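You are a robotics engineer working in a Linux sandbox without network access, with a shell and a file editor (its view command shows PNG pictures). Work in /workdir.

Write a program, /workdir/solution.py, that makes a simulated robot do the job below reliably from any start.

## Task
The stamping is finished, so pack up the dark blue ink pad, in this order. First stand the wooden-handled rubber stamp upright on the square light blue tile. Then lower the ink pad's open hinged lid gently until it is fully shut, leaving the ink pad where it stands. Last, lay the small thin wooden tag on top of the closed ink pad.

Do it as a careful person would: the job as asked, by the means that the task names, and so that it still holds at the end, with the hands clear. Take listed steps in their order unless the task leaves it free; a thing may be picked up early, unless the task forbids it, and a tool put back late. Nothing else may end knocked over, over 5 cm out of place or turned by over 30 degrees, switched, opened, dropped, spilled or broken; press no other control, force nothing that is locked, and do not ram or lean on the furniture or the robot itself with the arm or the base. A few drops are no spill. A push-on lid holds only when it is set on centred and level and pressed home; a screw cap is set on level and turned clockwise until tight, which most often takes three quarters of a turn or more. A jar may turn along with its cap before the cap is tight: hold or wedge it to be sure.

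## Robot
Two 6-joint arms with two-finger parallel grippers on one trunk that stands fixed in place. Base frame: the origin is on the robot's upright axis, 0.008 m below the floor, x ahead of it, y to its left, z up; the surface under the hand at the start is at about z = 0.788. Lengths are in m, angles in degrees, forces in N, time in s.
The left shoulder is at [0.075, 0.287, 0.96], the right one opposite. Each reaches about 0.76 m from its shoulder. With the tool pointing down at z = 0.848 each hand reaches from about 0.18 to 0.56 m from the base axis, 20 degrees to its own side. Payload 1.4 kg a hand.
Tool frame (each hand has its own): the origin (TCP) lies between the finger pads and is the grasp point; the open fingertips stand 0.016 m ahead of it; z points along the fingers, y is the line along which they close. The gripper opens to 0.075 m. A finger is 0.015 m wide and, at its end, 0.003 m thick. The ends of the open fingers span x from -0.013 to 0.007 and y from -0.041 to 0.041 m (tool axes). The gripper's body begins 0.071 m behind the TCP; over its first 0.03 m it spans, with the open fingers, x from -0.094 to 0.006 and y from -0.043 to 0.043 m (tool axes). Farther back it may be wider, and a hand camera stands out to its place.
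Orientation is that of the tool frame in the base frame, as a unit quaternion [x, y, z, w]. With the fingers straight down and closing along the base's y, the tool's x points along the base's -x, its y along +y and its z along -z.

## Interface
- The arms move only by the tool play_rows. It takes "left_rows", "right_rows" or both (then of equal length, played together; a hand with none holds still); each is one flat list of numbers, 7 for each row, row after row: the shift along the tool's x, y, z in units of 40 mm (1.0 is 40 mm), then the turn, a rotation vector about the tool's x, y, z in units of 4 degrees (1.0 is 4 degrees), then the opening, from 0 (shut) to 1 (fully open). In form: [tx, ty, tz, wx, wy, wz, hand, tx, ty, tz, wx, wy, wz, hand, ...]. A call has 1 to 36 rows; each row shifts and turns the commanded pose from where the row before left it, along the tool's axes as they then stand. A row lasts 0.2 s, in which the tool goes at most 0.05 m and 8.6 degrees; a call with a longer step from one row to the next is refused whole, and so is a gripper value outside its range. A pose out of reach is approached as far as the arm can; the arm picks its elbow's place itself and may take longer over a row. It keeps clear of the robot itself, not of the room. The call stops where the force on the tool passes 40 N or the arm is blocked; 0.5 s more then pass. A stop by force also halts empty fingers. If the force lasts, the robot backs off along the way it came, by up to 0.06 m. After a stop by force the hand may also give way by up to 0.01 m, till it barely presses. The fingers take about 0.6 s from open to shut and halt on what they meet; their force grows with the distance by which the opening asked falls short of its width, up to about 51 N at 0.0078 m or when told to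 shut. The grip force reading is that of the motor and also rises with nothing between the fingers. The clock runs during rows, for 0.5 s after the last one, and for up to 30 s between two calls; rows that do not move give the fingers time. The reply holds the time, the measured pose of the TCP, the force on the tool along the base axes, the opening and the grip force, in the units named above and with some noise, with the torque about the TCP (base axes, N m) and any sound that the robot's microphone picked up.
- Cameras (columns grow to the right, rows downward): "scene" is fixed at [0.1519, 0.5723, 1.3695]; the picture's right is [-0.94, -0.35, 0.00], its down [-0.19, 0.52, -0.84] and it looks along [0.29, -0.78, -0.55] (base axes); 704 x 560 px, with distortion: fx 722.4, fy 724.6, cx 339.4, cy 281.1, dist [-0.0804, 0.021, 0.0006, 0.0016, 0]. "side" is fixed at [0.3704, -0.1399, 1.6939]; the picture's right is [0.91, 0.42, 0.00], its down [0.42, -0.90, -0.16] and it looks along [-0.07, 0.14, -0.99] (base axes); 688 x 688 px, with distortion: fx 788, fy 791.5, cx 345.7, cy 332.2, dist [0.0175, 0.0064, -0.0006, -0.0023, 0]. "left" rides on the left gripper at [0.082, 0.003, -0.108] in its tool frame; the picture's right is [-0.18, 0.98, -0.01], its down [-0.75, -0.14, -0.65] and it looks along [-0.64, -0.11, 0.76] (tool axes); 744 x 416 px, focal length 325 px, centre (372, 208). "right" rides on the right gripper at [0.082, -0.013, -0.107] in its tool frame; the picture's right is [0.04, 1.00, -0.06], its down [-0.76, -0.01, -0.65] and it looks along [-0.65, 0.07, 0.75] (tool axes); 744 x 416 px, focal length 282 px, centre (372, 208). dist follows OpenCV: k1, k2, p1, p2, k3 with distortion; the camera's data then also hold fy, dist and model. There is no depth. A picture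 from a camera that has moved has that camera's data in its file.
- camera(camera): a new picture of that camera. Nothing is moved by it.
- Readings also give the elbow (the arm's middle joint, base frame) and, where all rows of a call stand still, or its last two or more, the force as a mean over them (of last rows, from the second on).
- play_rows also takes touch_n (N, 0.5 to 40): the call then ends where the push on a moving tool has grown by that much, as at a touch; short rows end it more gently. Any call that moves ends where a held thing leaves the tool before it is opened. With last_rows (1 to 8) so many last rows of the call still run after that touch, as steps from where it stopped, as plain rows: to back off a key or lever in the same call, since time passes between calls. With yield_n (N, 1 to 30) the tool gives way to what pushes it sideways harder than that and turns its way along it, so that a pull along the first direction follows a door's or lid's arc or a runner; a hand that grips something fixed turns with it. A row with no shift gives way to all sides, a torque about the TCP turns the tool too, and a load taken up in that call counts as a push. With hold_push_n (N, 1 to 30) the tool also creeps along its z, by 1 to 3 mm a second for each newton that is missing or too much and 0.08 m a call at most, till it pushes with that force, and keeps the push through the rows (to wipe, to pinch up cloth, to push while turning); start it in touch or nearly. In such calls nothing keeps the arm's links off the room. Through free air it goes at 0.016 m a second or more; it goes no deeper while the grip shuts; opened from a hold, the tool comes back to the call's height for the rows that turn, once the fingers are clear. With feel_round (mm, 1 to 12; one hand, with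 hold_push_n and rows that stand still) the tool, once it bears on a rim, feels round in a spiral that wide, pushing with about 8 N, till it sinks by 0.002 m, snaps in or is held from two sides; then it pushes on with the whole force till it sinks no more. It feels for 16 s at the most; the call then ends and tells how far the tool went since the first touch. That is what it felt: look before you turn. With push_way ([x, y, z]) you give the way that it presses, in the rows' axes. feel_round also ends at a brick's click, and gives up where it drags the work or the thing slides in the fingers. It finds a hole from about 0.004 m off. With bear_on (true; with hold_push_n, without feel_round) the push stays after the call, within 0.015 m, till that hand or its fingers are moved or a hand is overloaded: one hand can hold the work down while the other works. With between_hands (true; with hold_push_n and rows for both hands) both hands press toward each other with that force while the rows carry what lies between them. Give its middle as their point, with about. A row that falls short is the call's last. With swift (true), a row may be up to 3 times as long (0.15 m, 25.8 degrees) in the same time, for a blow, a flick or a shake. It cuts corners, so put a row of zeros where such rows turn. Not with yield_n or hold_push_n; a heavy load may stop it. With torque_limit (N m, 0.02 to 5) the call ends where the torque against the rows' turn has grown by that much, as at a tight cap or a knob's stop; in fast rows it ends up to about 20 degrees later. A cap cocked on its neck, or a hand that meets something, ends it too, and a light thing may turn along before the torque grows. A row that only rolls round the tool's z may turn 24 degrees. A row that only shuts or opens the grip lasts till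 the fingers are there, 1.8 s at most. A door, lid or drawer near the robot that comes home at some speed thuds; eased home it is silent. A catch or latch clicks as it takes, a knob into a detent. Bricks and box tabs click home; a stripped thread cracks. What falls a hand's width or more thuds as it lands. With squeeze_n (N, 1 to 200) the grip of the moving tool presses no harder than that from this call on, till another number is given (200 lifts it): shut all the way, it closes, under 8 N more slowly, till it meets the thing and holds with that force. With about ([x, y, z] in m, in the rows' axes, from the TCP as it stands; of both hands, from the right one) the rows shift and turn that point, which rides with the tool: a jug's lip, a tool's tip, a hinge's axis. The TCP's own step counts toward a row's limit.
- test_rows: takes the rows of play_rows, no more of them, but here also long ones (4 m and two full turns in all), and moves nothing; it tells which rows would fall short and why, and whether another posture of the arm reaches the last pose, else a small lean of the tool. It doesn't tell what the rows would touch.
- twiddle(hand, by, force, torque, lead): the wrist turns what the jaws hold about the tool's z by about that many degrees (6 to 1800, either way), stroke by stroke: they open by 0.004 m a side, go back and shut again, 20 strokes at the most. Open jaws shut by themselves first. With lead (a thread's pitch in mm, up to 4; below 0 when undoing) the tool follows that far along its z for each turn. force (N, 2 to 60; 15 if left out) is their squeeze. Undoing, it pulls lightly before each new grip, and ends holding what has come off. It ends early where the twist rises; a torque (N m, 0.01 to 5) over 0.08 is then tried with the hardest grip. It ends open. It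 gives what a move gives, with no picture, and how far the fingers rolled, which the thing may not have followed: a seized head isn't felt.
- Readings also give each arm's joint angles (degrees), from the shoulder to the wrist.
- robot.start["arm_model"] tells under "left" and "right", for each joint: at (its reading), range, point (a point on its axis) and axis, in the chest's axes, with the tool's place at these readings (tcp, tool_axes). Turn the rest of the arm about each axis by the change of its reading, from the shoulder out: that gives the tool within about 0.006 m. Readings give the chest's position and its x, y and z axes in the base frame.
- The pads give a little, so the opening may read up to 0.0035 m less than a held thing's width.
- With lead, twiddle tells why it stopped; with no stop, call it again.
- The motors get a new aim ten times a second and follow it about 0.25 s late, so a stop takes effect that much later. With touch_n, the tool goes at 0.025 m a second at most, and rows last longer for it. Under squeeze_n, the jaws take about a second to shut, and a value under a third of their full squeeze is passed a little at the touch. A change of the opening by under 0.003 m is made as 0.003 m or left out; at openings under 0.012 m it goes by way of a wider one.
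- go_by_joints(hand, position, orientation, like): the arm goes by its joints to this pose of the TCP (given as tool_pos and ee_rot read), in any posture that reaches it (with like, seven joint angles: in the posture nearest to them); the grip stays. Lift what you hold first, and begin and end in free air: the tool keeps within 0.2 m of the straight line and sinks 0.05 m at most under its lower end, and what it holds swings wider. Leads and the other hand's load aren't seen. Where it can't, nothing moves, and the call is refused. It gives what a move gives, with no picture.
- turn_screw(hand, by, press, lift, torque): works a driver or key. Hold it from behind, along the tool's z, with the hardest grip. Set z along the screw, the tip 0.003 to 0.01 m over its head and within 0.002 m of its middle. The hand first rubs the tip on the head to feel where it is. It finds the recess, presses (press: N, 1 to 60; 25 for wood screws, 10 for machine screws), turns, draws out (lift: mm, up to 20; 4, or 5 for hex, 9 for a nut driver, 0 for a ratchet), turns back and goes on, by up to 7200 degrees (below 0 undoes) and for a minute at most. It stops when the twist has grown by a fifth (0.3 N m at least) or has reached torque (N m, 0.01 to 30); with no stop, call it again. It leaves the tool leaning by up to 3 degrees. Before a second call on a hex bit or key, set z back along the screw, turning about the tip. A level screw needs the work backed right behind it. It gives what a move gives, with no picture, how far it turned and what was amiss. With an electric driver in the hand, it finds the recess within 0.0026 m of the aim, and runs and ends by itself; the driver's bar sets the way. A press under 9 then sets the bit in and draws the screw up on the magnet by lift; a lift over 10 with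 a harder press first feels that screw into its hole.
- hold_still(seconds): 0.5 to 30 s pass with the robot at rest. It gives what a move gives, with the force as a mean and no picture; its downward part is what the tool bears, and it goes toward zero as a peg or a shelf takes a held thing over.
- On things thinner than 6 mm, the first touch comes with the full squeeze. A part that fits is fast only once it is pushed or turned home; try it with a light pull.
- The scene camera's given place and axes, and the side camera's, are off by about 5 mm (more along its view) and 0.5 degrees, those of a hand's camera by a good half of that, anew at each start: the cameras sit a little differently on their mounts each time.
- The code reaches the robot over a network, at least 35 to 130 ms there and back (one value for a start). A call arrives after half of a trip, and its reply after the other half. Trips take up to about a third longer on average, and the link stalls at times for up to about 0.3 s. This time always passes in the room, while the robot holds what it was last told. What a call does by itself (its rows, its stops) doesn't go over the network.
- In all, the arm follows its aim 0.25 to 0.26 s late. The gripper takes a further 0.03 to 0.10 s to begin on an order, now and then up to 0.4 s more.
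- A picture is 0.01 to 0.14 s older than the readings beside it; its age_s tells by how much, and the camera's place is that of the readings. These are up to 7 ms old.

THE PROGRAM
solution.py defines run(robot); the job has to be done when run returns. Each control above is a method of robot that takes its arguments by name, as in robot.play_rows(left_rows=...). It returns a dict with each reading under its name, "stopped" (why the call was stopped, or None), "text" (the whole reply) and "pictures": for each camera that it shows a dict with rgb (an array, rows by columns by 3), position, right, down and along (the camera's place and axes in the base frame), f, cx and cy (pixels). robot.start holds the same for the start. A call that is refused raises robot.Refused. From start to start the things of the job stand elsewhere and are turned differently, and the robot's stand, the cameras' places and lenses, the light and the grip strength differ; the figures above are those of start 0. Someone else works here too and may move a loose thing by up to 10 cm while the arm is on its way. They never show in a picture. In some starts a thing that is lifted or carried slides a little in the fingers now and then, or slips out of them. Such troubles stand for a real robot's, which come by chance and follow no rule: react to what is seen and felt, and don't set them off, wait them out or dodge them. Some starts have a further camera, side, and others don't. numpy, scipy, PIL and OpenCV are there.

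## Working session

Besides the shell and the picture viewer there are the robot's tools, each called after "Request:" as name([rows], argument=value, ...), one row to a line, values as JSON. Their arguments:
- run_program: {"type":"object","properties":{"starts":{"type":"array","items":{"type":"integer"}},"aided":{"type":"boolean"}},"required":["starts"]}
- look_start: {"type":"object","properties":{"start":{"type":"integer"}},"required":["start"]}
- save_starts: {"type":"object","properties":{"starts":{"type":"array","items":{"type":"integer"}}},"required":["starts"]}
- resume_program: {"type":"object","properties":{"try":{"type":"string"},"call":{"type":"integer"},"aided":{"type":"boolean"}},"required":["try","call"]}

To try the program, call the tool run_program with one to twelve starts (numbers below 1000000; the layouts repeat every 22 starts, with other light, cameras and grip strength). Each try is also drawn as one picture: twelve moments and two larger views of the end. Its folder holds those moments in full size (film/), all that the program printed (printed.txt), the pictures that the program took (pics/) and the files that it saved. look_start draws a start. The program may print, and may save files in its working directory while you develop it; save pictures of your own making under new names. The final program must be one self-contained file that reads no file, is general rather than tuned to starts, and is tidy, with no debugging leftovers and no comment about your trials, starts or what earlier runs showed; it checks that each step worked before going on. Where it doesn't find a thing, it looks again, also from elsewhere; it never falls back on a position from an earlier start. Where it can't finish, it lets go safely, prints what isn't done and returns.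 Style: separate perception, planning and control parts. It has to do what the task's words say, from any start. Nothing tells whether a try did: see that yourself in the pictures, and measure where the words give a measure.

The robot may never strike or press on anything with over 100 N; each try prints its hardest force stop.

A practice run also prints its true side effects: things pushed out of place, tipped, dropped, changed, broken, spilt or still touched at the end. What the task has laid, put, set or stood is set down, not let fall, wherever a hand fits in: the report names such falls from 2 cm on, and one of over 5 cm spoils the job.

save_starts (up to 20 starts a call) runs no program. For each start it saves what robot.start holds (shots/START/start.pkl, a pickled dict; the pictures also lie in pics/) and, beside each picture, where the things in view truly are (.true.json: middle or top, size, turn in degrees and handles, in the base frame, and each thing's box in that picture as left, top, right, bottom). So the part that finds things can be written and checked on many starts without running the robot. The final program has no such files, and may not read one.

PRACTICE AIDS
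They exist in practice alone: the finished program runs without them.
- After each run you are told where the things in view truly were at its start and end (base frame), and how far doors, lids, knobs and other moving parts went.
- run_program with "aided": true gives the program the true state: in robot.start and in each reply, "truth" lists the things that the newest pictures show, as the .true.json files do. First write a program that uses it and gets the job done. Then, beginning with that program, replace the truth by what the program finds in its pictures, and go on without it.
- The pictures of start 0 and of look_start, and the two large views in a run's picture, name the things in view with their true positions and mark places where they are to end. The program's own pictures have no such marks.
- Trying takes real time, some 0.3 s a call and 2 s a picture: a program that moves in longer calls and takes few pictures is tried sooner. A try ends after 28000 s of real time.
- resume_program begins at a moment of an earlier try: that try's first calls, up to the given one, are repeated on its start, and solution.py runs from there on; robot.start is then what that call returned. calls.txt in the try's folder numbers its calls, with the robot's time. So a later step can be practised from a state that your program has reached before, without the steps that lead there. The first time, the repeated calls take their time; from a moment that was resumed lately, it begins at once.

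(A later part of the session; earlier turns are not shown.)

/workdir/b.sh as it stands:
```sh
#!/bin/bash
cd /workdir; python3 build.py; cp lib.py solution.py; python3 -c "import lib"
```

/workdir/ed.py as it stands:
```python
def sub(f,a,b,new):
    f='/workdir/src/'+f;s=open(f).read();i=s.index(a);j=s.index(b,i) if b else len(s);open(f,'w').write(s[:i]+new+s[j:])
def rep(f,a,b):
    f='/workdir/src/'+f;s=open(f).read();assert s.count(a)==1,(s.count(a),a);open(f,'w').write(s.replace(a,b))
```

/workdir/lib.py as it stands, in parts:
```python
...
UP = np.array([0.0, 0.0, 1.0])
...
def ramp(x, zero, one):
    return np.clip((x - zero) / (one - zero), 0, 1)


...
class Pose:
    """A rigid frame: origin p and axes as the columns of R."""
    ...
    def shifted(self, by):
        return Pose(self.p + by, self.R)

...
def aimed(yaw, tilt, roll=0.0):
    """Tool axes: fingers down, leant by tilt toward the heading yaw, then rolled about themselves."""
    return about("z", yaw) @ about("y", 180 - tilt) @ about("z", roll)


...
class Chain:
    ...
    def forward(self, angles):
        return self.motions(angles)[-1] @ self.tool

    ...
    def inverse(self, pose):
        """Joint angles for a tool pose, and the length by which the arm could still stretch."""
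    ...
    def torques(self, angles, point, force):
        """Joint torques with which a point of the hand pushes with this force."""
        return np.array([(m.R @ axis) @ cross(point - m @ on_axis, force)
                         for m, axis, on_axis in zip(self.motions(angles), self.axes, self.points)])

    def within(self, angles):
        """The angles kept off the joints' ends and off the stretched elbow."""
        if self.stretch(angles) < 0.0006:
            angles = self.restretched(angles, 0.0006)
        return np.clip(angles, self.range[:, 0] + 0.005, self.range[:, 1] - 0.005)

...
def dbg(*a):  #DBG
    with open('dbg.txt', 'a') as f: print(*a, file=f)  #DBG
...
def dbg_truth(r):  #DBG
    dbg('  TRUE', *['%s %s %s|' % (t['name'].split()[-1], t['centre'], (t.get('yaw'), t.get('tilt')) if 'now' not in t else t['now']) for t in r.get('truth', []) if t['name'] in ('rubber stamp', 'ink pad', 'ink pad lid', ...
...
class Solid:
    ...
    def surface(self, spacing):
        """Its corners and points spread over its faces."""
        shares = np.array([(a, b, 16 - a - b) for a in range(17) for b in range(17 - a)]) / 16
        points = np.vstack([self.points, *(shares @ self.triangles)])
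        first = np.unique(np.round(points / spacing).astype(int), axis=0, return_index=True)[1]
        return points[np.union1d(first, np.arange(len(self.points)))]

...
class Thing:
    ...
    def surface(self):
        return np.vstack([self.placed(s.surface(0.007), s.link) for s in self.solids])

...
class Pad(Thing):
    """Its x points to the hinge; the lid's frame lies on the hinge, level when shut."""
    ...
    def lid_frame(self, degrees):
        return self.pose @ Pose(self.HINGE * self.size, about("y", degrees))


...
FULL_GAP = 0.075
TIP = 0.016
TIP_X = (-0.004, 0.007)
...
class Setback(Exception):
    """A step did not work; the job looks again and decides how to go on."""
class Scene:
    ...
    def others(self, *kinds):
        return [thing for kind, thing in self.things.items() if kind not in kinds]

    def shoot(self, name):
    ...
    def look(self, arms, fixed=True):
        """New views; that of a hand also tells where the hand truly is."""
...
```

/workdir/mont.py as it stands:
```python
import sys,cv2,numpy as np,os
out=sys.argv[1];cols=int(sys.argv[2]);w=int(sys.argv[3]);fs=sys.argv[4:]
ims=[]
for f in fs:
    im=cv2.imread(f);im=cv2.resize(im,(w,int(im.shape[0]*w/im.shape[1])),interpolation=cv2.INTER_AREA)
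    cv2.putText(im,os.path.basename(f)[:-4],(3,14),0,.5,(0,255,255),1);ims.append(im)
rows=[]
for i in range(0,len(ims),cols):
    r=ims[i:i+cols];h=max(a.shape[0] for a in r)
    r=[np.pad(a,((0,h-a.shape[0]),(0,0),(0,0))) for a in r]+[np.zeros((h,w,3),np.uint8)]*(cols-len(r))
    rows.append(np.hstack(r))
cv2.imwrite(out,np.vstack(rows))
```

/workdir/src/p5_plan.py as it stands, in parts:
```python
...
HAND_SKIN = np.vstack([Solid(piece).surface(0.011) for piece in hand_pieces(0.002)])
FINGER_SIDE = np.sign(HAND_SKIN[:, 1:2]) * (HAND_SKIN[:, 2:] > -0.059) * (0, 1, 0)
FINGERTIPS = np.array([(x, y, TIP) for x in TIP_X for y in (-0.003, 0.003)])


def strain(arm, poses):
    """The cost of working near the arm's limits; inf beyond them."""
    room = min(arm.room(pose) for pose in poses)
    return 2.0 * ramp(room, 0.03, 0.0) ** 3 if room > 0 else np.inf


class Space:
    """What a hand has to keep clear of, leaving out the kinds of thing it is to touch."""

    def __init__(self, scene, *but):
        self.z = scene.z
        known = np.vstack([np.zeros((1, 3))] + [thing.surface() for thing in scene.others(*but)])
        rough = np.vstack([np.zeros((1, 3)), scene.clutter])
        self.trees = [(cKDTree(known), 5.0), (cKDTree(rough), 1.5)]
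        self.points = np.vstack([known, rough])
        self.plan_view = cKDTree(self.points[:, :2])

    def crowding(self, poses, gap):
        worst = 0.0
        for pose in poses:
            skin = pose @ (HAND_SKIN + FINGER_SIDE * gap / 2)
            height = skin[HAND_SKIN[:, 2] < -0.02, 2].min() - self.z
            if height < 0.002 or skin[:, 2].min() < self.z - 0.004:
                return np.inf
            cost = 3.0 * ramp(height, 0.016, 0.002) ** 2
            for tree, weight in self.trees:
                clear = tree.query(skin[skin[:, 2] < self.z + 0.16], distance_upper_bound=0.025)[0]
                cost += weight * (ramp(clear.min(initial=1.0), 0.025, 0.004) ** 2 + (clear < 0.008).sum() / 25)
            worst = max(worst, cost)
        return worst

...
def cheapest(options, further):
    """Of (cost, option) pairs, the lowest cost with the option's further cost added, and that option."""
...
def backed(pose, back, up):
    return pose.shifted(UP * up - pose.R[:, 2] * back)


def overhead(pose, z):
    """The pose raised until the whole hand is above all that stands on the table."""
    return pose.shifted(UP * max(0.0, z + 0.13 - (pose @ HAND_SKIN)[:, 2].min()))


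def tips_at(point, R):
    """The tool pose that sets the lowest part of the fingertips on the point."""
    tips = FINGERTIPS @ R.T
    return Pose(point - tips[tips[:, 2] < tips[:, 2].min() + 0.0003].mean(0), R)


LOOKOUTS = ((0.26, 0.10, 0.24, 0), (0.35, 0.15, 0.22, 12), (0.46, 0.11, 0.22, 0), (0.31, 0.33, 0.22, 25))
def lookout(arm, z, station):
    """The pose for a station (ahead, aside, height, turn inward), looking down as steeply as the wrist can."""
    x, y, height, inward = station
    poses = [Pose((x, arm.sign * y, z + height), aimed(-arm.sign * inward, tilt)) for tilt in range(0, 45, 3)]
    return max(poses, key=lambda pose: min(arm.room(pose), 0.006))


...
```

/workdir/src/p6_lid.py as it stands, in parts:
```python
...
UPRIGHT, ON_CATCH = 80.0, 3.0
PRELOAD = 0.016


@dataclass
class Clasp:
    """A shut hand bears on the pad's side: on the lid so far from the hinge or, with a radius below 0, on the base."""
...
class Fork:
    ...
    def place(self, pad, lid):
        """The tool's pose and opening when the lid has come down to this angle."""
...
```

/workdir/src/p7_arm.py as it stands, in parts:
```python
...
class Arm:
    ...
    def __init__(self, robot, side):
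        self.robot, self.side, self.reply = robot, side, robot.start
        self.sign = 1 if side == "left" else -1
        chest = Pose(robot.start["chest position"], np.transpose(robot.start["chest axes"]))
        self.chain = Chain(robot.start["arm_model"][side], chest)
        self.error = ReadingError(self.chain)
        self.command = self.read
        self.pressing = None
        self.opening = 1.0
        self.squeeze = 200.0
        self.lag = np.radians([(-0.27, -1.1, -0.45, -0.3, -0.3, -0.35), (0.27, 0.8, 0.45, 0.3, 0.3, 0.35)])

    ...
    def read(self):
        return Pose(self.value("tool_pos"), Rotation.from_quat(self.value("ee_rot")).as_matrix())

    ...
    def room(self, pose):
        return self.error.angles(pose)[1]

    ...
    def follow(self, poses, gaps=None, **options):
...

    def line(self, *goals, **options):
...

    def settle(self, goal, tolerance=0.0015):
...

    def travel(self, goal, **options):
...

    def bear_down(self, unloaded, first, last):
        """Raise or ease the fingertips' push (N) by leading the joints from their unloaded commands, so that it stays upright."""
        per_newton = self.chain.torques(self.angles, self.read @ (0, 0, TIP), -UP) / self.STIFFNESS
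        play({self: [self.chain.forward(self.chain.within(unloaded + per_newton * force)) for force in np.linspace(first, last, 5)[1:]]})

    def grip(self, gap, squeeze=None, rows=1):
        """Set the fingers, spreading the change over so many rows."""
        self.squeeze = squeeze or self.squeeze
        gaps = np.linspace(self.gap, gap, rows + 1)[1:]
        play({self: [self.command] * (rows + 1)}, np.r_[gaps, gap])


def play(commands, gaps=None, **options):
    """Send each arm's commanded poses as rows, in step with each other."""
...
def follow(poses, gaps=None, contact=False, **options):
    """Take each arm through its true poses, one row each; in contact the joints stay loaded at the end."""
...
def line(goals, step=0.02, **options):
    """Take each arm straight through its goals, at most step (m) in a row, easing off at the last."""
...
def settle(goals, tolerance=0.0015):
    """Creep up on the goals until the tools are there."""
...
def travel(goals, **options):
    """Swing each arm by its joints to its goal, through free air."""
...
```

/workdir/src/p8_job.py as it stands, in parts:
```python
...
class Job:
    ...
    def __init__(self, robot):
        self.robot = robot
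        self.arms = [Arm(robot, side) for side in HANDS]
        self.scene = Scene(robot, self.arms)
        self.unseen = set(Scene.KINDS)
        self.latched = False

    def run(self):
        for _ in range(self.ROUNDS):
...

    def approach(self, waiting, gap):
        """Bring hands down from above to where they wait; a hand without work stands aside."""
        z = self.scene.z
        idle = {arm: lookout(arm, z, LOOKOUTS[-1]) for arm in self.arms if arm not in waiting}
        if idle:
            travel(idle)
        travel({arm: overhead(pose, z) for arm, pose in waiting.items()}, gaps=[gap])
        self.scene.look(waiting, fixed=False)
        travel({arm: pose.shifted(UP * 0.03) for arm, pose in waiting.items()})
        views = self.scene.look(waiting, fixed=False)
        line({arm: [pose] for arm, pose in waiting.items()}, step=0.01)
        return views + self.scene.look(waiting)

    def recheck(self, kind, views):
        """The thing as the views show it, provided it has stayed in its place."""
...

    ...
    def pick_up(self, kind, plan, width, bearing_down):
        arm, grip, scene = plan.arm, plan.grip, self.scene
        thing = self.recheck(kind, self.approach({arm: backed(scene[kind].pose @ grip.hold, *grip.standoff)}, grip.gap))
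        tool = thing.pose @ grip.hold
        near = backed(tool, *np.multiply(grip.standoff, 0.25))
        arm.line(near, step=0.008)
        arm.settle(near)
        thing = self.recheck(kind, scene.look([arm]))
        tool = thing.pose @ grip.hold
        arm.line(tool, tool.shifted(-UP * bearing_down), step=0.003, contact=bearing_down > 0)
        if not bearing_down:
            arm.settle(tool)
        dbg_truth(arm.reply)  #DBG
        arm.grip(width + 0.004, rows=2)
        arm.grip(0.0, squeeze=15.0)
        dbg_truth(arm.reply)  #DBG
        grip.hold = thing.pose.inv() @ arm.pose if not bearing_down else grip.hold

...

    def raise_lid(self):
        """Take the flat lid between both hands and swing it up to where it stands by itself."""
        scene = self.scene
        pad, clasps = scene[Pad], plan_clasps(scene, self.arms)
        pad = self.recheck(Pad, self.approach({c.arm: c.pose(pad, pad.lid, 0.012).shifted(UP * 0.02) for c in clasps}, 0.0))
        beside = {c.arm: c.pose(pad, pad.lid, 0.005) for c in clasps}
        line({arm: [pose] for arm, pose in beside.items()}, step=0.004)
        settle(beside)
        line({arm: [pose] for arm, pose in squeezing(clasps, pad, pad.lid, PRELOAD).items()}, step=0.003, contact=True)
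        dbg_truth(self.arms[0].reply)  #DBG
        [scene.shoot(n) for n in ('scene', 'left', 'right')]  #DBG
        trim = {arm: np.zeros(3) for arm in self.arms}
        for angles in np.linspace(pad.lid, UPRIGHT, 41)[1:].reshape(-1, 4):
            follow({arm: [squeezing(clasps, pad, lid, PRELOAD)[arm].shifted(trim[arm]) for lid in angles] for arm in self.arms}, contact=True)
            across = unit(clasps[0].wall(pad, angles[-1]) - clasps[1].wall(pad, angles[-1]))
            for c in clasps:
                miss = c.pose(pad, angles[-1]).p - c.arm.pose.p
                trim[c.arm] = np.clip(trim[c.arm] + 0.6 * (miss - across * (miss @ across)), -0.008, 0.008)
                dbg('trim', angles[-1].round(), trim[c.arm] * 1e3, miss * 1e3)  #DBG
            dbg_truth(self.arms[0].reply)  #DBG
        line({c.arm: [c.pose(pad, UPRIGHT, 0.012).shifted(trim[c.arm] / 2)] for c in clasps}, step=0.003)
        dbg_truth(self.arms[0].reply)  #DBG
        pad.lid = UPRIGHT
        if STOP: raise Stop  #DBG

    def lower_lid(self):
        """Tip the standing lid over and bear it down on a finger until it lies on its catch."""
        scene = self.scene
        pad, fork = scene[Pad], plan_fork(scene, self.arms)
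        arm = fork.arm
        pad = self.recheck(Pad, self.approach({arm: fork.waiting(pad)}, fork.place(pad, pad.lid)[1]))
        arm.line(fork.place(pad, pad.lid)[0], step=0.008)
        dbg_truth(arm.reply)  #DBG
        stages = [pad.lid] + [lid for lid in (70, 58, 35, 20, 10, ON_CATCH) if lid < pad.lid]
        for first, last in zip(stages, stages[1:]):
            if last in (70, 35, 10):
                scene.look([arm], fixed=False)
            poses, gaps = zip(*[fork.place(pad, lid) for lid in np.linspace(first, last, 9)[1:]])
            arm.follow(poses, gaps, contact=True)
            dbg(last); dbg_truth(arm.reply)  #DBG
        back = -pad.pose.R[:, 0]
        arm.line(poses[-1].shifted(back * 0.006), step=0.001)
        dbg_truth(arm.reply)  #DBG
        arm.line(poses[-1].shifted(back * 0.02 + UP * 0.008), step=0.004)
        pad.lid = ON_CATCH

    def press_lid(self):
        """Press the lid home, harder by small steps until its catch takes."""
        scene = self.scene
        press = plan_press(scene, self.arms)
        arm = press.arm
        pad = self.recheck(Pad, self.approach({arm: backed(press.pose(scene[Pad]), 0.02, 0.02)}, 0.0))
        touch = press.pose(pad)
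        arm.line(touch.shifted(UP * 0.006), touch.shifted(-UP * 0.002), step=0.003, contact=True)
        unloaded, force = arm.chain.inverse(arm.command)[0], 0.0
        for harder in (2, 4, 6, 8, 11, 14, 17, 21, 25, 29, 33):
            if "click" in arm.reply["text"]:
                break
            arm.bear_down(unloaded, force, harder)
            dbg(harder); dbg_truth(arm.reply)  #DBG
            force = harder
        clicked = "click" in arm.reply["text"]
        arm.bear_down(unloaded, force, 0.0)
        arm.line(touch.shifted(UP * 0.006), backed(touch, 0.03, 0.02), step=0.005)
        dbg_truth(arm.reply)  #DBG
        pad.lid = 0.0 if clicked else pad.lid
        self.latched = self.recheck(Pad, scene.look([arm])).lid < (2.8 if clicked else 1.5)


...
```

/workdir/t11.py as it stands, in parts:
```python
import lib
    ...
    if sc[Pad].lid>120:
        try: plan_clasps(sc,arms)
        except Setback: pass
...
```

```bash
cd /workdir && cp -r src src_bak1 && python3 - <<'E'
from ed import *
sub('p5_plan.py','FINGERTIPS = ','def strain','''

def skin(gap):
    return HAND_SKIN + FINGER_SIDE * gap / 2


def fingertips(gap):
    return np.array([(x, side * (gap / 2 + y), TIP) for x in TIP_X for side in (-1, 1) for y in (0, 0.003)])


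''')
rep('p5_plan.py','''    def __init__(self, scene, *but):
        self.z = scene.z
        known = np.vstack([np.zeros((1, 3))] + [thing.surface() for thing in scene.others(*but)])''','''    def __init__(self, scene, *but, also=()):
        self.z = scene.z
        known = np.vstack([np.zeros((1, 3)), *also] + [thing.surface() for thing in scene.others(*but)])''')
sub('p5_plan.py','            skin = pose @','            worst = max','''            hand = pose @ skin(gap)
            height = hand[HAND_SKIN[:, 2] < -0.02, 2].min() - self.z
            if height < 0.002 or hand[:, 2].min() < self.z - 0.004:
                return np.inf
            cost = 3.0 * ramp(height, 0.016, 0.002) ** 2
            for tree, weight in self.trees:
                clear = tree.query(hand, distance_upper_bound=0.025)[0]
                cost += weight * (ramp(clear.min(), 0.025, 0.004) ** 2 + (clear < 0.008).sum() / 25)
''')
rep('p5_plan.py','tips = FINGERTIPS @ R.T','tips = fingertips(0.0) @ R.T')
sub('p6_lid.py','PRELOAD =','@dataclass\nclass Fork','''PRELOAD, STEADYING_FORCE = 0.008, 14.0


@dataclass
class Press:
    """Shut fingertips bear down on a spot, given in the pad's frame."""

    arm: object
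    R: np.ndarray
    spot: tuple
    gap = 0.0

    def pose(self, pad):
        return tips_at(pad.pose @ np.multiply(self.spot, pad.size), self.R)

    def waiting(self, pad):
        return backed(self.pose(pad), 0.02, 0.02)


def best_press(space, pad, arms, spots):
    """The best press on one of these spots, which are mirrored for the right arm, and its cost."""
    options = []
    for arm, yaw, tilt, roll, (x, y, z) in product(arms, (0, 25, -25), range(5, 62, 8), (0, 50, -50), spots):
        press = Press(arm, aimed(arm.bearing(pad.foot) + yaw, tilt, roll), (x, arm.sign * y, z))
        cost = tilt / 50 + (abs(yaw) + abs(roll)) / 150 + 10 * np.hypot(x - spots[0][0], y)
        options.append((cost + strain(arm, [press.pose(pad), press.waiting(pad)]), press))
    cost, press = cheapest(options, lambda p: space.crowding([p.pose(pad), p.waiting(pad)], 0.0))
    dbg('press %.2f' % cost, press and (press.arm.side, press.R[:, 2] * 100, press.R[:, 1] * 100, press.spot))  #DBG
    return cost, press


def plan_press(scene, arms):
    """A press on the lid's top, near its lip."""
    pad = scene[Pad]
    height = Pad.TOP + 0.058 * np.radians(np.clip(pad.lid, 0, 5))
    _, press = best_press(Space(scene, Pad, Tag), pad, arms, [(-0.021, y, height) for y in (0, 0.02)])
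    if press is None:
        raise Setback("no hand reaches the lid's top")
    return press


@dataclass
class Clasp:
    """A fingertip's corner bears on the lid's side wall, so far from the hinge, and lifts it by friction."""

    arm: object
    radius: float
    R: np.ndarray
    gap: float

    def inward(self, pad):
        return -self.arm.sign * pad.pose.R[:, 1]

    def pose(self, pad, lid, clear=0.0):
        wall = pad.lid_frame(lid) @ (-self.radius, self.arm.sign * Pad.WIDTH / 2 * pad.size, 0.0042)
        tips, inward = fingertips(self.gap) @ self.R.T, self.inward(pad)
        tips = tips[tips[:, 2] < tips[:, 2].min() + 0.015]
        touching = tips[np.argmax(tips @ inward)]
        off_table = max(0.0, touching[2] - tips[:, 2].min() - 0.0033)
        return Pose(wall - touching - inward * clear + UP * off_table, self.R)

    def waiting(self, pad):
        return self.pose(pad, pad.lid, 0.012).shifted(UP * 0.02)

    def sweep(self, pad):
        return [self.pose(pad, lid, 0.005) for lid in (pad.lid, 130, UPRIGHT)]


def best_clasp(space, pad, arm, radius):
    """The best clasp at this radius and its cost; parted fingers let the hand lie flatter and reach farther."""
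    bearing, options = arm.bearing(pad.pose @ (0.06, arm.sign * Pad.WIDTH / 2, 0)), []
    stances = [*product((35, 43, 50, 55, 59), (35, 50, 65), [0.0]), *product((55, 62, 68, 73), [90], (0.03, 0.07))]
    for yaw, (tilt, roll, gap) in product((-10, 0, 10, 20, 30), stances):
        clasp = Clasp(arm, radius, aimed(bearing - arm.sign * yaw, tilt, -arm.sign * roll), gap)
        x, y, z = clasp.inward(pad) @ clasp.R
        pointed = min(x, 1.0 if gap else abs(y), z - 0.17 * abs(y))
        overhang = 0.0 if gap else (HAND_SKIN @ (x, y, z)).max()
        if pointed > 0.12 and overhang < 0.04:
            cost = 0.07 / radius + 4 * max(0.0, 0.4 - pointed) + 40 * max(0.0, overhang - 0.025) + 5 * gap
            options.append((cost + strain(arm, [clasp.pose(pad, pad.lid, -PRELOAD)]), clasp))
    return cheapest(options, lambda c: space.crowding(c.sweep(pad), c.gap))


def plan_raising(scene, arms, steadied):
    """Clasps that raise a flat lid, and the press that steadies the base if there is only one.

    Two clasps that face each other are preferred, as they keep the fingers off the ink.
    """
    pad, space = scene[Pad], Space(scene, Pad)
    choices = [[best_clasp(space, pad, arm, radius) for radius in (0.052, 0.042, 0.032, 0.022)] for arm in arms]
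    plans = [(first_cost + second_cost, [a, b], None) for (first_cost, a), (second_cost, b) in zip(*choices) if not steadied]
    standing = pad.lid_frame(UPRIGHT) @ (Pad.solids[-1].surface(0.007) * pad.size)
    for own, other in zip(choices, arms[::-1]):
        cost, clasp = min(own, key=lambda choice: choice[0])
        if clasp:
            left_free = Space(scene, Pad, also=[standing] + [pose @ skin(clasp.gap) for pose in clasp.sweep(pad)])
            further, press = best_press(left_free, pad, [other], [(x, y, Pad.FELT) for x in (0.005, -0.015) for y in (0, 0.025)])
            plans.append((cost + further + 2.0, [clasp], press))
    cost, clasps, press = min(plans, key=lambda plan: plan[0], default=(np.inf, None, None))
    dbg('clasps', [['%.1f' % c[0] for c in h] for h in choices], ['%.1f' % p[0] for p in plans], np.isfinite(cost) and [(c.arm.side, c.radius, c.gap, c.R[:, 2] * 100, c.R[:, 0] * 100, round(c.arm.room(c.pose(pad, pad.lid, -0.008)) * 1e3)) for c in clasps])  #DBG
    if not np.isfinite(cost):
        raise Setback("the hands cannot reach the lid's sides")
    return clasps, press


''')
s=open('src/p6_lid.py').read();i=s.rindex('@dataclass\nclass Press');open('src/p6_lid.py','w').write(s[:i].rstrip()+'\n')
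sub('p8_job.py','    def approach(','        self.scene.look(waiting, fixed=False)','''    def approach(self, waiting, gaps):
        """Bring hands down from above to where they wait; a hand without work stands aside."""
        z = self.scene.z
        idle = {arm: lookout(arm, z, LOOKOUTS[-1]) for arm in self.arms if arm not in waiting}
        if idle:
            travel(idle)
        for arm, gap in zip(waiting, gaps):
            arm.opening = gap / FULL_GAP
        travel({arm: overhead(pose, z) for arm, pose in waiting.items()})
''')
rep('p8_job.py','*grip.standoff)}, grip.gap))','*grip.standoff)}, [grip.gap]))')
rep('p8_job.py','fork.place(pad, pad.lid)[1]))','[fork.place(pad, pad.lid)[1]]))')
rep('p8_job.py','{arm: backed(press.pose(scene[Pad]), 0.02, 0.02)}, 0.0)','{arm: press.waiting(scene[Pad])}, [press.gap])')
rep('p8_job.py','        self.latched = False\n\n','        self.latched = self.raised_before = False\n\n')
sub('p8_job.py','    def raise_lid','    def lower_lid','''    def raise_lid(self):
        """Swing the flat lid up to where it stands by itself."""
        pad = self.scene[Pad]
        clasps, press = plan_raising(self.scene, self.arms, steadied=self.raised_before)
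        hands = clasps + [press] * bool(press)
        pad = self.recheck(Pad, self.approach({hand.arm: hand.waiting(pad) for hand in hands}, [hand.gap for hand in hands]))
        beside = {c.arm: c.pose(pad, pad.lid, 0.005) for c in clasps}
        line({arm: [pose] for arm, pose in beside.items()}, step=0.004)
        settle(beside)
        self.raised_before = True
        if press:
            press.arm.touch(press.pose(pad))
            press.arm.bear_down(STEADYING_FORCE)
        line({c.arm: [c.pose(pad, pad.lid, -PRELOAD)] for c in clasps}, step=0.003, contact=True)
        dbg_truth(clasps[0].arm.reply)  #DBG
        [self.scene.shoot(n) for n in ('scene', 'left', 'right')]  #DBG
        trim = {c.arm: np.zeros(3) for c in clasps}
        for angles in np.linspace(pad.lid, UPRIGHT, 41)[1:].reshape(-1, 4):
            follow({c.arm: [c.pose(pad, lid, -PRELOAD).shifted(trim[c.arm]) for lid in angles] for c in clasps}, contact=True)
            for c in clasps:
                miss, inward = c.pose(pad, angles[-1]).p - c.arm.pose.p, c.inward(pad)
                trim[c.arm] = np.clip(trim[c.arm] + 0.6 * (miss - inward * (miss @ inward)), -0.008, 0.008)
                dbg('trim', angles[-1].round(), trim[c.arm] * 1e3, miss * 1e3)  #DBG
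            dbg_truth(clasps[0].arm.reply)  #DBG
        line({c.arm: [c.pose(pad, UPRIGHT, 0.012).shifted(trim[c.arm] / 2)] for c in clasps}, step=0.003)
        if press:
            press.arm.lift_off(press.pose(pad))
        dbg_truth(hands[-1].arm.reply)  #DBG
        pad.lid = UPRIGHT
        if STOP: raise Stop  #DBG

''')
sub('p8_job.py','        touch = press.pose(pad)','        dbg_truth(arm.reply)  #DBG\n        pad.lid = 0.0','''        arm.touch(press.pose(pad))
        for force in (2, 4, 6, 8, 11, 14, 17, 21, 25, 29, 33):
            if "click" in arm.reply["text"]:
                break
            arm.bear_down(force)
            dbg(force); dbg_truth(arm.reply)  #DBG
        clicked = "click" in arm.reply["text"]
        arm.lift_off(press.pose(pad))
''')
sub('p7_arm.py','    def bear_down','    def grip','''    def touch(self, pose):
        """Come down lightly on what the fingertips meet in this pose."""
        self.line(pose.shifted(UP * 0.006), pose.shifted(-UP * 0.002), step=0.003, contact=True)
        self.unloaded, self.force = self.chain.inverse(self.command)[0], 0.0

    def bear_down(self, force):
        """After a touch, raise or ease the push to this force (N); the joints are led so that it stays upright."""
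        per_newton = self.chain.torques(self.angles, self.read @ (0, 0, TIP), -UP) / self.STIFFNESS
        forces, self.force = np.linspace(self.force, force, 5)[1:], force
        play({self: [self.chain.forward(self.chain.within(self.unloaded + per_newton * f)) for f in forces]})

    def lift_off(self, pose):
        self.bear_down(0.0)
        self.line(pose.shifted(UP * 0.006), backed(pose, 0.03, 0.02), step=0.005)

''')
rep('p7_arm.py','        self.pressing = None\n        self.opening','        self.pressing = self.unloaded = None\n        self.force = 0.0\n        self.opening')
E
./b.sh; sed -i 's/plan_clasps(sc,arms)/plan_raising(sc,arms,False)/' t11.py; python3 t11.py 4 7 10 13 18 21 | grep -v "transfer\|fork"
```

```text
10
   press 1.22 ('right', ([ 60.9, 36. , -70.7]), ([-50.8, 86.1,  0. ]), (-0.015, -0.025, 0.0137))
   press 1.10 ('left', ([ 54.1, -45.5, -70.7]), ([64.4, 76.5, 0. ]), (-0.015, 0, 0.0137))
   clasps [['6.2', '5.9', '5.5', '5.4'], ['1.4', '1.7', '2.2', '3.2']] ['7.6', '7.6', '7.7', '8.6', '8.7', '4.5'] [('right', 0.052, 0.0, ([ 60.9, 54.8, -57.4]), ([-78.6, 51.1, -34.6]), 93)]
   press 0.14 ('right', ([ 7.5,  4.4, -99.6]), ([-50.8, 86.1,  0. ]), (-0.021, 0, np.float64(0.01918)))
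   5.9s
13
   press 1.22 ('right', ([ 61.2, 35.4, -70.7]), ([-50.1, 86.5,  0. ]), (-0.015, -0.025, 0.0137))
   press 1.35 ('left', ([ 43. , -42.1, -79.9]), ([69.9, 71.5, 0. ]), (-0.015, 0, 0.0137))
   clasps [['1.4', '1.7', '2.2', '3.2'], ['1.3', '1.7', '2.2', '3.2']] ['2.7', '3.4', '4.4', '6.4', '4.6', '4.7'] [('left', 0.052, 0.0, ([ 56.8, -59. , -57.4]), ([-82.1, -45.4, -34.6]), 97), ('right', 0.052, 0.0, ([ 58.4, 49.6, -64.3]), ([-79.4, 51.5, -32.4]), 93)]
   press 0.10 ('right', ([ 7.5,  4.4, -99.6]), ([-50.1, 86.5,  0. ]), (-0.021, 0, np.float64(0.01918)))
   5.7s
18
   press 1.28 ('right', ([ 70.3,  7.7, -70.7]), ([-10.9, 99.4,  0. ]), (-0.015, 0, 0.0137))
   press 1.07 ('left', ([ 30.4, -19. , -93.4]), ([94.7, 16.5, 27.5]), (-0.015, 0.025, 0.0137))
   clasps [['5.9', '4.4', '3.2', '3.4'], ['1.4', '1.7', '2.3', '3.4']] ['7.3', '6.1', '5.5', '6.8', '6.4', '4.5'] [('right', 0.052, 0.0, ([ 48.2, 66.3, -57.4]), ([-87.6, 33.7, -34.6]), 44)]
   press 0.55 ('right', ([ 30.6, 18.6, -93.4]), ([-51.9, 85.5,  0. ]), (-0.021, 0, np.float64(0.01918)))
   2.9s
21
   press 2.46 ('right', ([ 71.4, 35.8, -60.2]), ([-44.8, 89.4,  0. ]), (0.005, -0.025, 0.0137))
   press 1.22 ('left', ([ 50.9, -49.1, -70.7]), ([69.4, 72. , 0. ]), (-0.015, 0.025, 0.0137))
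   clasps [['9.8', '9.6', '8.0', '7.7'], ['1.5', '2.0', '2.5', '3.5']] ['11.3', '11.6', '10.6', '11.2', '12.2', '4.7'] [('right', 0.052, 0.03, ([ 65.1, 49.8, -57.4]), ([-60.7, 79.4, -0. ]), 74)]
   press 0.10 ('right', ([ 7.8,  3.9, -99.6]), ([-44.8, 89.4,  0. ]), (-0.021, 0, np.float64(0.01918)))
   3.4s
4
   press 1.13 ('right', ([ 58.9, 39.1, -70.7]), ([-55.3, 83.3,  0. ]), (-0.015, 0, 0.0137))
   press 1.10 ('left', ([ 54.6, -44.9, -70.7]), ([63.5, 77.3, 0. ]), (-0.015, 0, 0.0137))
   clasps [['4.1', '3.7', '3.4', '3.9'], ['1.4', '1.7', '2.3', '3.3']] ['5.5', '5.4', '5.7', '7.2', '6.5', '4.5'] [('right', 0.052, 0.0, ([ 57.8, 58. , -57.4]), ([-81.3, 46.8, -34.6]), 93)]
   press 0.12 ('right', ([ 7.3,  4.8, -99.6]), ([-55.3, 83.3,  0. ]), (-0.021, 0, np.float64(0.01918)))
   3.1s
7
   press 3.96 ('right', ([ 51.8, 70.5, -48.5]), ([-29.8, 68. , 67. ]), (-0.015, -0.025, 0.0137))
   press 2.06 ('left', ([ 59.5, -64.1, -48.5]), ([ 21.9, 70.9, -67. ]), (-0.015, 0.025, 0.0137))
   clasps [['6.5', '5.5', '4.2', '4.4'], ['inf', '8.7', '6.9', '6.6']] ['inf', '14.2', '11.0', '11.0', '10.1', '10.7'] [('left', 0.032, 0.03, ([ 84.8, -24.7, -46.9]), ([-28., -96., -0.]), 25)]
   press 1.06 ('left', ([ 65.5, -26.6, -70.7]), ([37.7, 92.6, 0. ]), (-0.021, 0, np.float64(0.01918)))
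   2.1s
```

Request:
resume_program(try="015_start21", call=42, aided=true)

```text
start 21: the program ran to its end; ended at 135 s after 46 calls; force stops 0; side effects: none; picture: runs/020_start21/film.png
truly, at the start (base frame, m): rubber stamp middle [0.498, -0.098, 0.826], turned -95.0 degrees; drip tile middle [0.397, -0.217, 0.78], turned 15.0 degrees; ink pad lid middle [0.544, -0.102, 0.78], turned to 180.0 degrees (shut 0.0, open 180.0); wooden tag middle [0.509, 0.045, 0.779], turned 7.0 degrees; ink pad middle [0.471, -0.096, 0.784], turned -95.0 degrees; button middle [0.493, -0.359, 0.779], turned -63.0 degrees; tall jute-wrapped can middle [0.586, 0.028, 0.834], turned -75.0 degrees; crayon middle [0.446, -0.447, 0.781], turned -58.0 degrees; button middle [0.557, -0.347, 0.779], turned -34.0 degrees; button middle [0.591, -0.302, 0.779], turned -119.0 degrees; button middle [0.535, -0.4, 0.779], turned 53.0 degrees; short jute-wrapped can middle [0.654, -0.038, 0.813], turned -90.0 degrees; button middle [0.563, -0.41, 0.779], turned -14.0 degrees; hot glue gun middle [0.571, -0.463, 0.83], turned 141.0 degrees
truly, at the end (base frame, m): rubber stamp middle [0.395, -0.219, 0.818], turned -89.0 degrees; drip tile middle [0.397, -0.217, 0.78], turned 15.0 degrees; ink pad lid middle [0.544, -0.102, 0.78], turned to 180.0 degrees (shut 0.0, open 180.0); wooden tag middle [0.509, 0.045, 0.779], turned 7.0 degrees; ink pad middle [0.472, -0.096, 0.784], turned -95.0 degrees; tall jute-wrapped can middle [0.586, 0.028, 0.834], turned -75.0 degrees; button middle [0.591, -0.302, 0.779], turned -119.0 degrees; button middle [0.557, -0.347, 0.779], turned -34.0 degrees; button middle [0.493, -0.359, 0.779], turned -63.0 degrees;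 short jute-wrapped can middle [0.654, -0.038, 0.813], turned -90.0 degrees; button middle [0.535, -0.4, 0.779], turned 53.0 degrees; button middle [0.563, -0.41, 0.779], turned -14.0 degrees; crayon middle [0.446, -0.447, 0.781], turned -58.0 degrees; glue gun trigger middle [0.567, -0.459, 0.813], turned to -0.0 degrees (shut 0.0, open 24.0); hot glue gun middle [0.571, -0.463, 0.83], turned 141.0 degrees; loaded hot glue stick middle [0.608, -0.492, 0.881], slid to 0.0 (shut 0.0, open 0.046)
truly, parts that move: ink pad lid turns from 0 (shut) to 180 (open) degrees: 180 at the start, 161.3 to 180 on the way, 180 at the end; glue gun trigger turns from 0 (shut) to 24 (open) degrees: -0 at the start, -0 to -0 on the way, -0 at the end; loaded hot glue stick slides from 0 (shut) to 46 (open) mm: 0 at the start, 0 to 0 on the way, 0 at the end
```

Request:
resume_program(try="015_start7", call=40, aided=true)

```text
start 7: the program ran to its end; ended at 126 s after 46 calls; force stops 0; side effects: none; picture: runs/021_start7/film.png
truly, at the start (base frame, m): rubber stamp middle [0.719, 0.041, 0.835], turned -90.0 degrees; drip tile middle [0.594, -0.044, 0.79], turned 172.0 degrees; ink pad lid middle [0.766, 0.041, 0.79], turned to 180.0 degrees (shut 0.0, open 180.0); wooden tag middle [0.522, 0.252, 0.789], turned -17.0 degrees; ink pad middle [0.693, 0.041, 0.794], turned -90.0 degrees
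truly, at the end (base frame, m): rubber stamp middle [0.592, -0.046, 0.828], turned -83.0 degrees; drip tile middle [0.594, -0.044, 0.79], turned 172.0 degrees; ink pad lid middle [0.766, 0.042, 0.79], turned to 180.0 degrees (shut 0.0, open 180.0); wooden tag middle [0.522, 0.252, 0.789], turned -17.0 degrees; ink pad middle [0.693, 0.041, 0.794], turned -90.0 degrees; short jute-wrapped can middle [0.806, 0.142, 0.82], turned -93.0 degrees; button middle [0.742, -0.124, 0.789], turned -43.0 degrees; tall jute-wrapped can middle [0.88, 0.143, 0.845], turned -44.0 degrees; button middle [0.779, -0.113, 0.789], turned -97.0 degrees; button middle [0.814, -0.161, 0.789], turned 7.0 degrees; button middle [0.713, -0.223, 0.789], turned 81.0 degrees; red paint pot middle [0.857, 0.365, 0.81], turned -45.0 degrees; button middle [0.785, -0.262, 0.789], turned 24.0 degrees; wide blue brush middle [0.743, 0.466, 0.793], turned -76.0 degrees; glue brush middle [1.072, 0.156, 0.791], turned -139.0 degrees; thin red brush middle [0.783, 0.487, 0.79], turned -77.0 degrees
truly, parts that move: ink pad lid turns from 0 (shut) to 180 (open) degrees: 180 at the start, 180 to 180 on the way, 180 at the end
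```

```bash
cd /workdir && python3 s2.py start21 1 shut_lid | head -c 2000; echo; python3 s2.py start7 1 shut_lid | head -c 2000; A=$(ls -d runs/*start21|tail -1); B=$(ls -d runs/*start7|tail -1); python3 mont.py v/a.png 3 600 $(ls $A/pics/*.png | tail -3) $(ls $B/pics/*.png | tail -3) && echo ok
```

```text
020_start21 
==== shut_lid press 2.44 (right [71.4 35.8 -60.2] [-44.8 89.4 0. ] (0.005 -0.025 0.0137)) press 1.22 (left [50.9 -49.1 -70.7] [69.4 72.  0. ] (-0.015 0.025 0.0137)) clasps [[10.5 9.3 7.4 7.4] [1.5 2.0 2.6 3.5]] [12.1 11.4 10.0 10.9 11.8 4.7] [(right 0.052 0.03 [65.1 49.8 -57.4] [-60.7 79.4 -0. ] 74)] look[-4.2 -2.4 0.8] look[-3.3 4.4 -0.8] refit ink pad ([0.1 -0.3 0.  0.  0.  -0. ] s0.94 c0.87 lid 180.2) {stamp [.395 -0.219 .818] (-89.0 0) tile [.397 -0.217 .78] (15.0 0) lid 180.0 tag [.509 .045 .779] (7.0 0) pad [.471 -0.096 .784] (-95.0 0)} trim 170.0 [-1.7 0.2 -0.3] [-2.9 -1.4 -0.5] {lid 171.3} trim 160.0 [-1.8 0.2 -0.2] [-0.4 -1.6 0.2] {lid 161.3} trim 150.0 [-1.9 0.2 -0.9] [-0.6 -5.5 -1.2] {lid 180.0} trim 140.0 [-1.6 0.1 -1.7] [-0.2 -7. -1.4] trim 130.0 [-0.8 0.1 -2.4] [0.5 -7.7 -1.1] trim 120.0 [-1. 0.1 -3.2] [-0.9 -7.6 -1.4] trim 110.0 [-0.1 0. -3.2] [0.6 -8.7 0.1] trim 100.0 [0.2 -0. -3.1] [-0.2 -9. 0.2] trim 90.0 [0.2 -0. -3.9] [-0.8 -9.1 -1.3] trim 80.0 [0.5 -0. -2.9] [-0.3 -8.5 1.7] {pad [.472 -0.096 .784] (-95.0 0)}

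021_start7 
==== shut_lid press 4.27 (right [51.9 70.4 -48.5] [-29.7 68.  67. ] (-0.015 -0.025 0.0137)) press 2.06 (left [59.3 -64.3 -48.5] [22.  70.9 -67. ] (-0.015 0.025 0.0137)) clasps [[6.9 5.6 4.2 4.5] [inf inf 7.6 7.4]] [inf inf 11.7 11.8 10.4 11.4] [(left 0.032 0.03 [84.7 -25.  -46.9] [-28.3 -95.9 -0. ] 23)] look[-4.6 3.9 -1.5] look[-8.6 -0.7 8.8] look[-10.1 -1.1 -4.5] refit ink pad ([0.3 0.2 0.  0.  0.  -0. ] s0.98 c0.86 lid 180.2) {stamp [.592 -0.046 .828] (-83.0 0) tile [.594 -0.044 .79] (172.0 0) lid 180.0 tag [.522 .252 .789] (-17.0 0) pad [.693 .041 .794] (-90.0 0)} trim 170.0 [-1.4 -0. 3. ] [-2.4 0.3 5.1] trim 160.0 [-1.3 -0. 6.9] [0.1 1.1 6.5] trim 150.0 [-0.9 -0. 7.4] [0.7 4.4 0.8] trim 140.0 [-0.9 -0. 6.8] [0.1 5.3 -1. ] trim 130.0 [-1. -0. 6.5] [-0.2 5.1 -0.6] trim 120.0 [-0.9 -0. 6.5] [0.2 5.4 -0. ] trim 110.0 [-0.7 -0. 5.7] [0.2 6.5 -1.3] trim 100.0 [-0.7 -0. 5.8] [-0. 7.9 0.2] trim 90.0 [-0.8 -0. 6. ] [-0.1 6.6 0.3] trim 80.0 [-0.3 -0. 5.9] [0.8 7.3 -0.1]
ok
```

View /workdir/v/a.png

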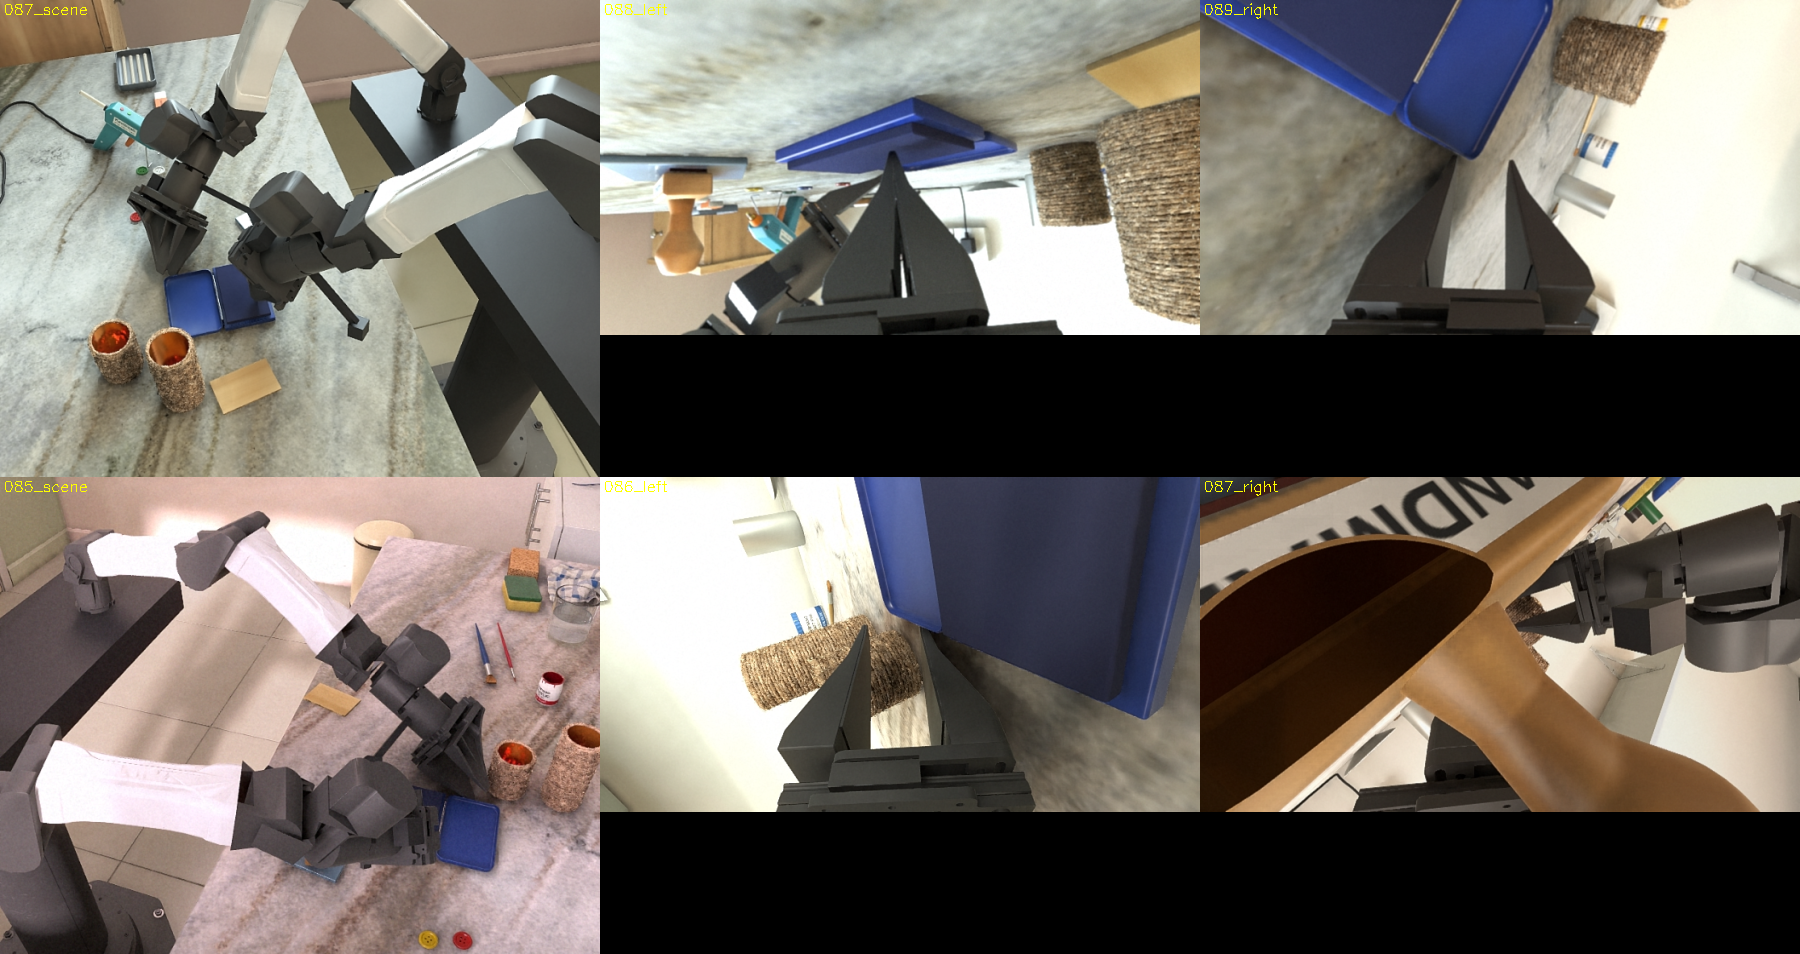

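```bash
cd /workdir && python3 s2.py start21 2 shut_lid | sed -n 9,19p; echo; python3 s2.py start7 2 shut_lid | sed -n 9,20p
```

```text
t 106.6 #24 r 9 [552.2 -169.7 802.6] F [2.1 0. -2. ] gap 29.6 miss [-0.8 0.6 -0.1 -0. 0. 0. ] 
t 110.4 #25 l 16 [453.8 -65.3 808.9] F [-1.6 0.7 3.4] gap 0.0 miss [1.3 -0.9 3.3 -0.3 -0.4 -0. ] 
t 111.8 #26 l 4 [451.4 -62. 803.5] F [-2.3 1.5 17.8] gap 0.0 
t 113.7 #27 r 7 [557. -164. 801.3] F [-4.2 -2.4 2.3] gap 29.6 miss [2.8 -6.6 -1.4 -0.8 -0.4 -1.1] {stamp [.395 -0.219 .818] (-89.0 0) tile [.397 -0.217 .78] (15.0 0) lid 180.0 tag [.509 .045 .779] (7.0 0) pad [.471 -0.096 .784] (-95.0 0)} 
t 115.3 #31 r 4 [556.3 -164. 812.3] F [4. -0.5 -3.1] gap 29.6 miss [2.2 -6.6 0.5 -0.7 -0.3 -1.1] trim 170.0 [-1.7 0.2 -0.3] [-2.9 -1.4 -0.5] {lid 171.3} 
t 116.6 #32 r 4 [552.2 -163.6 820.5] F [2.6 -1.2 -2.9] gap 29.6 miss [1.3 -6.5 0.1 -0.7 -0.3 -1.2] trim 160.0 [-1.8 0.2 -0.2] [-0.4 -1.6 0.2] {lid 161.3} 
t 118.0 #33 r 4 [549.2 -159.4 830.5] F [2.6 -0.3 -2.7] gap 29.6 miss [1.7 -2.6 1.4 -0.7 -0.8 -0.7] trim 150.0 [-1.9 0.2 -0.9] [-0.6 -5.5 -1.2] {lid 180.0} 
t 119.4 #34 r 4 [544.2 -157.5 838.6] F [3.4 0.9 -2.5] gap 29.6 miss [1.3 -1.1 2.3 -0.4 -0.7 -0.5] trim 140.0 [-1.6 0.1 -1.7] [-0.2 -7. -1.4] 
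t 120.7 #35 r 4 [537.7 -156.2 845.2] F [6.2 0.2 -2.9] gap 29.6 miss [0.3 -0.4 2.8 -0.3 -0.7 -0.3] trim 130.0 [-0.8 0.1 -2.4] [0.5 -7.7 -1.1] 
t 122.1 #36 r 4 [532.2 -155.7 851.4] F [3.7 -0.2 -2.2] gap 29.6 miss [1. -0.5 3.8 -0.2 -0.7 -0.3] trim 120.0 [-1. 0.1 -3.2] [-0.9 -7.6 -1.4] 
t 123.5 #37 r 4 [522.7 -153.9 854.4] F [4.2 -0.5 -2.9] gap 29.6 miss [-0.4 0.6 3.1 0. -0.3 -0.2] trim 110.0 [-0.1 0. -3.2] [0.6 -8.7 0.1] 

t 97.7 #24 l 9 [752.1 111.1 814. ] F [-11.2 1.6 2.4] gap 30.2 miss [0. 0.3 -0.4 0.3 0.3 -0.1] 
t 101.5 #25 r 16 [670.3 8.7 816.4] F [0.3 -1.3 0.8] gap 0.0 miss [0.1 1.6 1.1 0.3 -0.3 0.1] 
t 102.8 #26 r 4 [668.3 6.9 807.5] F [-0.2 0.2 14.5] gap 0.0 
t 104.8 #27 l 7 [754.6 104.6 813.1] F [-6.2 1.9 3.6] gap 30.2 miss [2.5 6.8 -1.2 0.3 -0.2 1.1] {stamp [.592 -0.046 .828] (-83.0 0) tile [.594 -0.044 .79] (172.0 0) lid 180.0 tag [.522 .252 .789] (-17.0 0) pad [.693 .041 .794] (-90.0 0)} 
t 106.4 #31 l 4 [754.7 105.6 814.9] F [1.1 0. -1.2] gap 30.2 miss [2.4 7.7 -5.1 0.5 0.2 1. ] trim 170.0 [-1.4 -0. 3. ] [-2.4 0.3 5.1] 
t 107.7 #32 l 4 [751.5 104.7 819.1] F [8. -2. -3.4] gap 30.2 miss [1.3 6.9 -9.5 0.5 0.8 0.9] trim 160.0 [-1.3 -0. 6.9] [0.1 1.1 6.5] 
t 109.1 #33 l 4 [749.2 101.4 830.1] F [4.9 -0.9 -2.5] gap 30.2 miss [0.6 3.6 -7.7 0.5 0.6 0.6] trim 150.0 [-0.9 -0. 7.4] [0.7 4.4 0.8] 
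t 110.4 #34 l 4 [747.2 100.5 836.9] F [8.2 -0.8 -2.4] gap 30.2 miss [0.8 2.7 -6.4 0.5 0.4 0.4] trim 140.0 [-0.9 -0. 6.8] [0.1 5.3 -1. ] 
t 111.8 #35 l 4 [744.1 100.6 841. ] F [8. -1.3 -2.2] gap 30.2 miss [1. 2.9 -6.3 0.3 0.2 0.3] trim 130.0 [-1. -0. 6.5] [-0.2 5.1 -0.6] 
t 113.1 #36 l 4 [739.6 100.4 844.2] F [8. -0.8 -2.4] gap 30.2 miss [0.8 2.6 -6.5 0.3 0.3 0.2] trim 120.0 [-0.9 -0. 6.5] [0.2 5.4 -0. ] 
t 114.5 #37 l 4 [734.8 99.2 848.6] F [7.6 -1.7 -2.7] gap 30.2 miss [0.6 1.5 -5.2 0.3 0.2 0.1] trim 110.0 [-0.7 -0. 5.7] [0.2 6.5 -1.3] 
t 115.9 #38 l 4 [729.8 97.9 849.2] F [9.1 -1.8 -2.5] gap 30.2 miss [0.7 0.1 -5.9 0.4 0.3 -0.1] trim 100.0 [-0.7 -0. 5.8] [-0. 7.9 0.2] 
```

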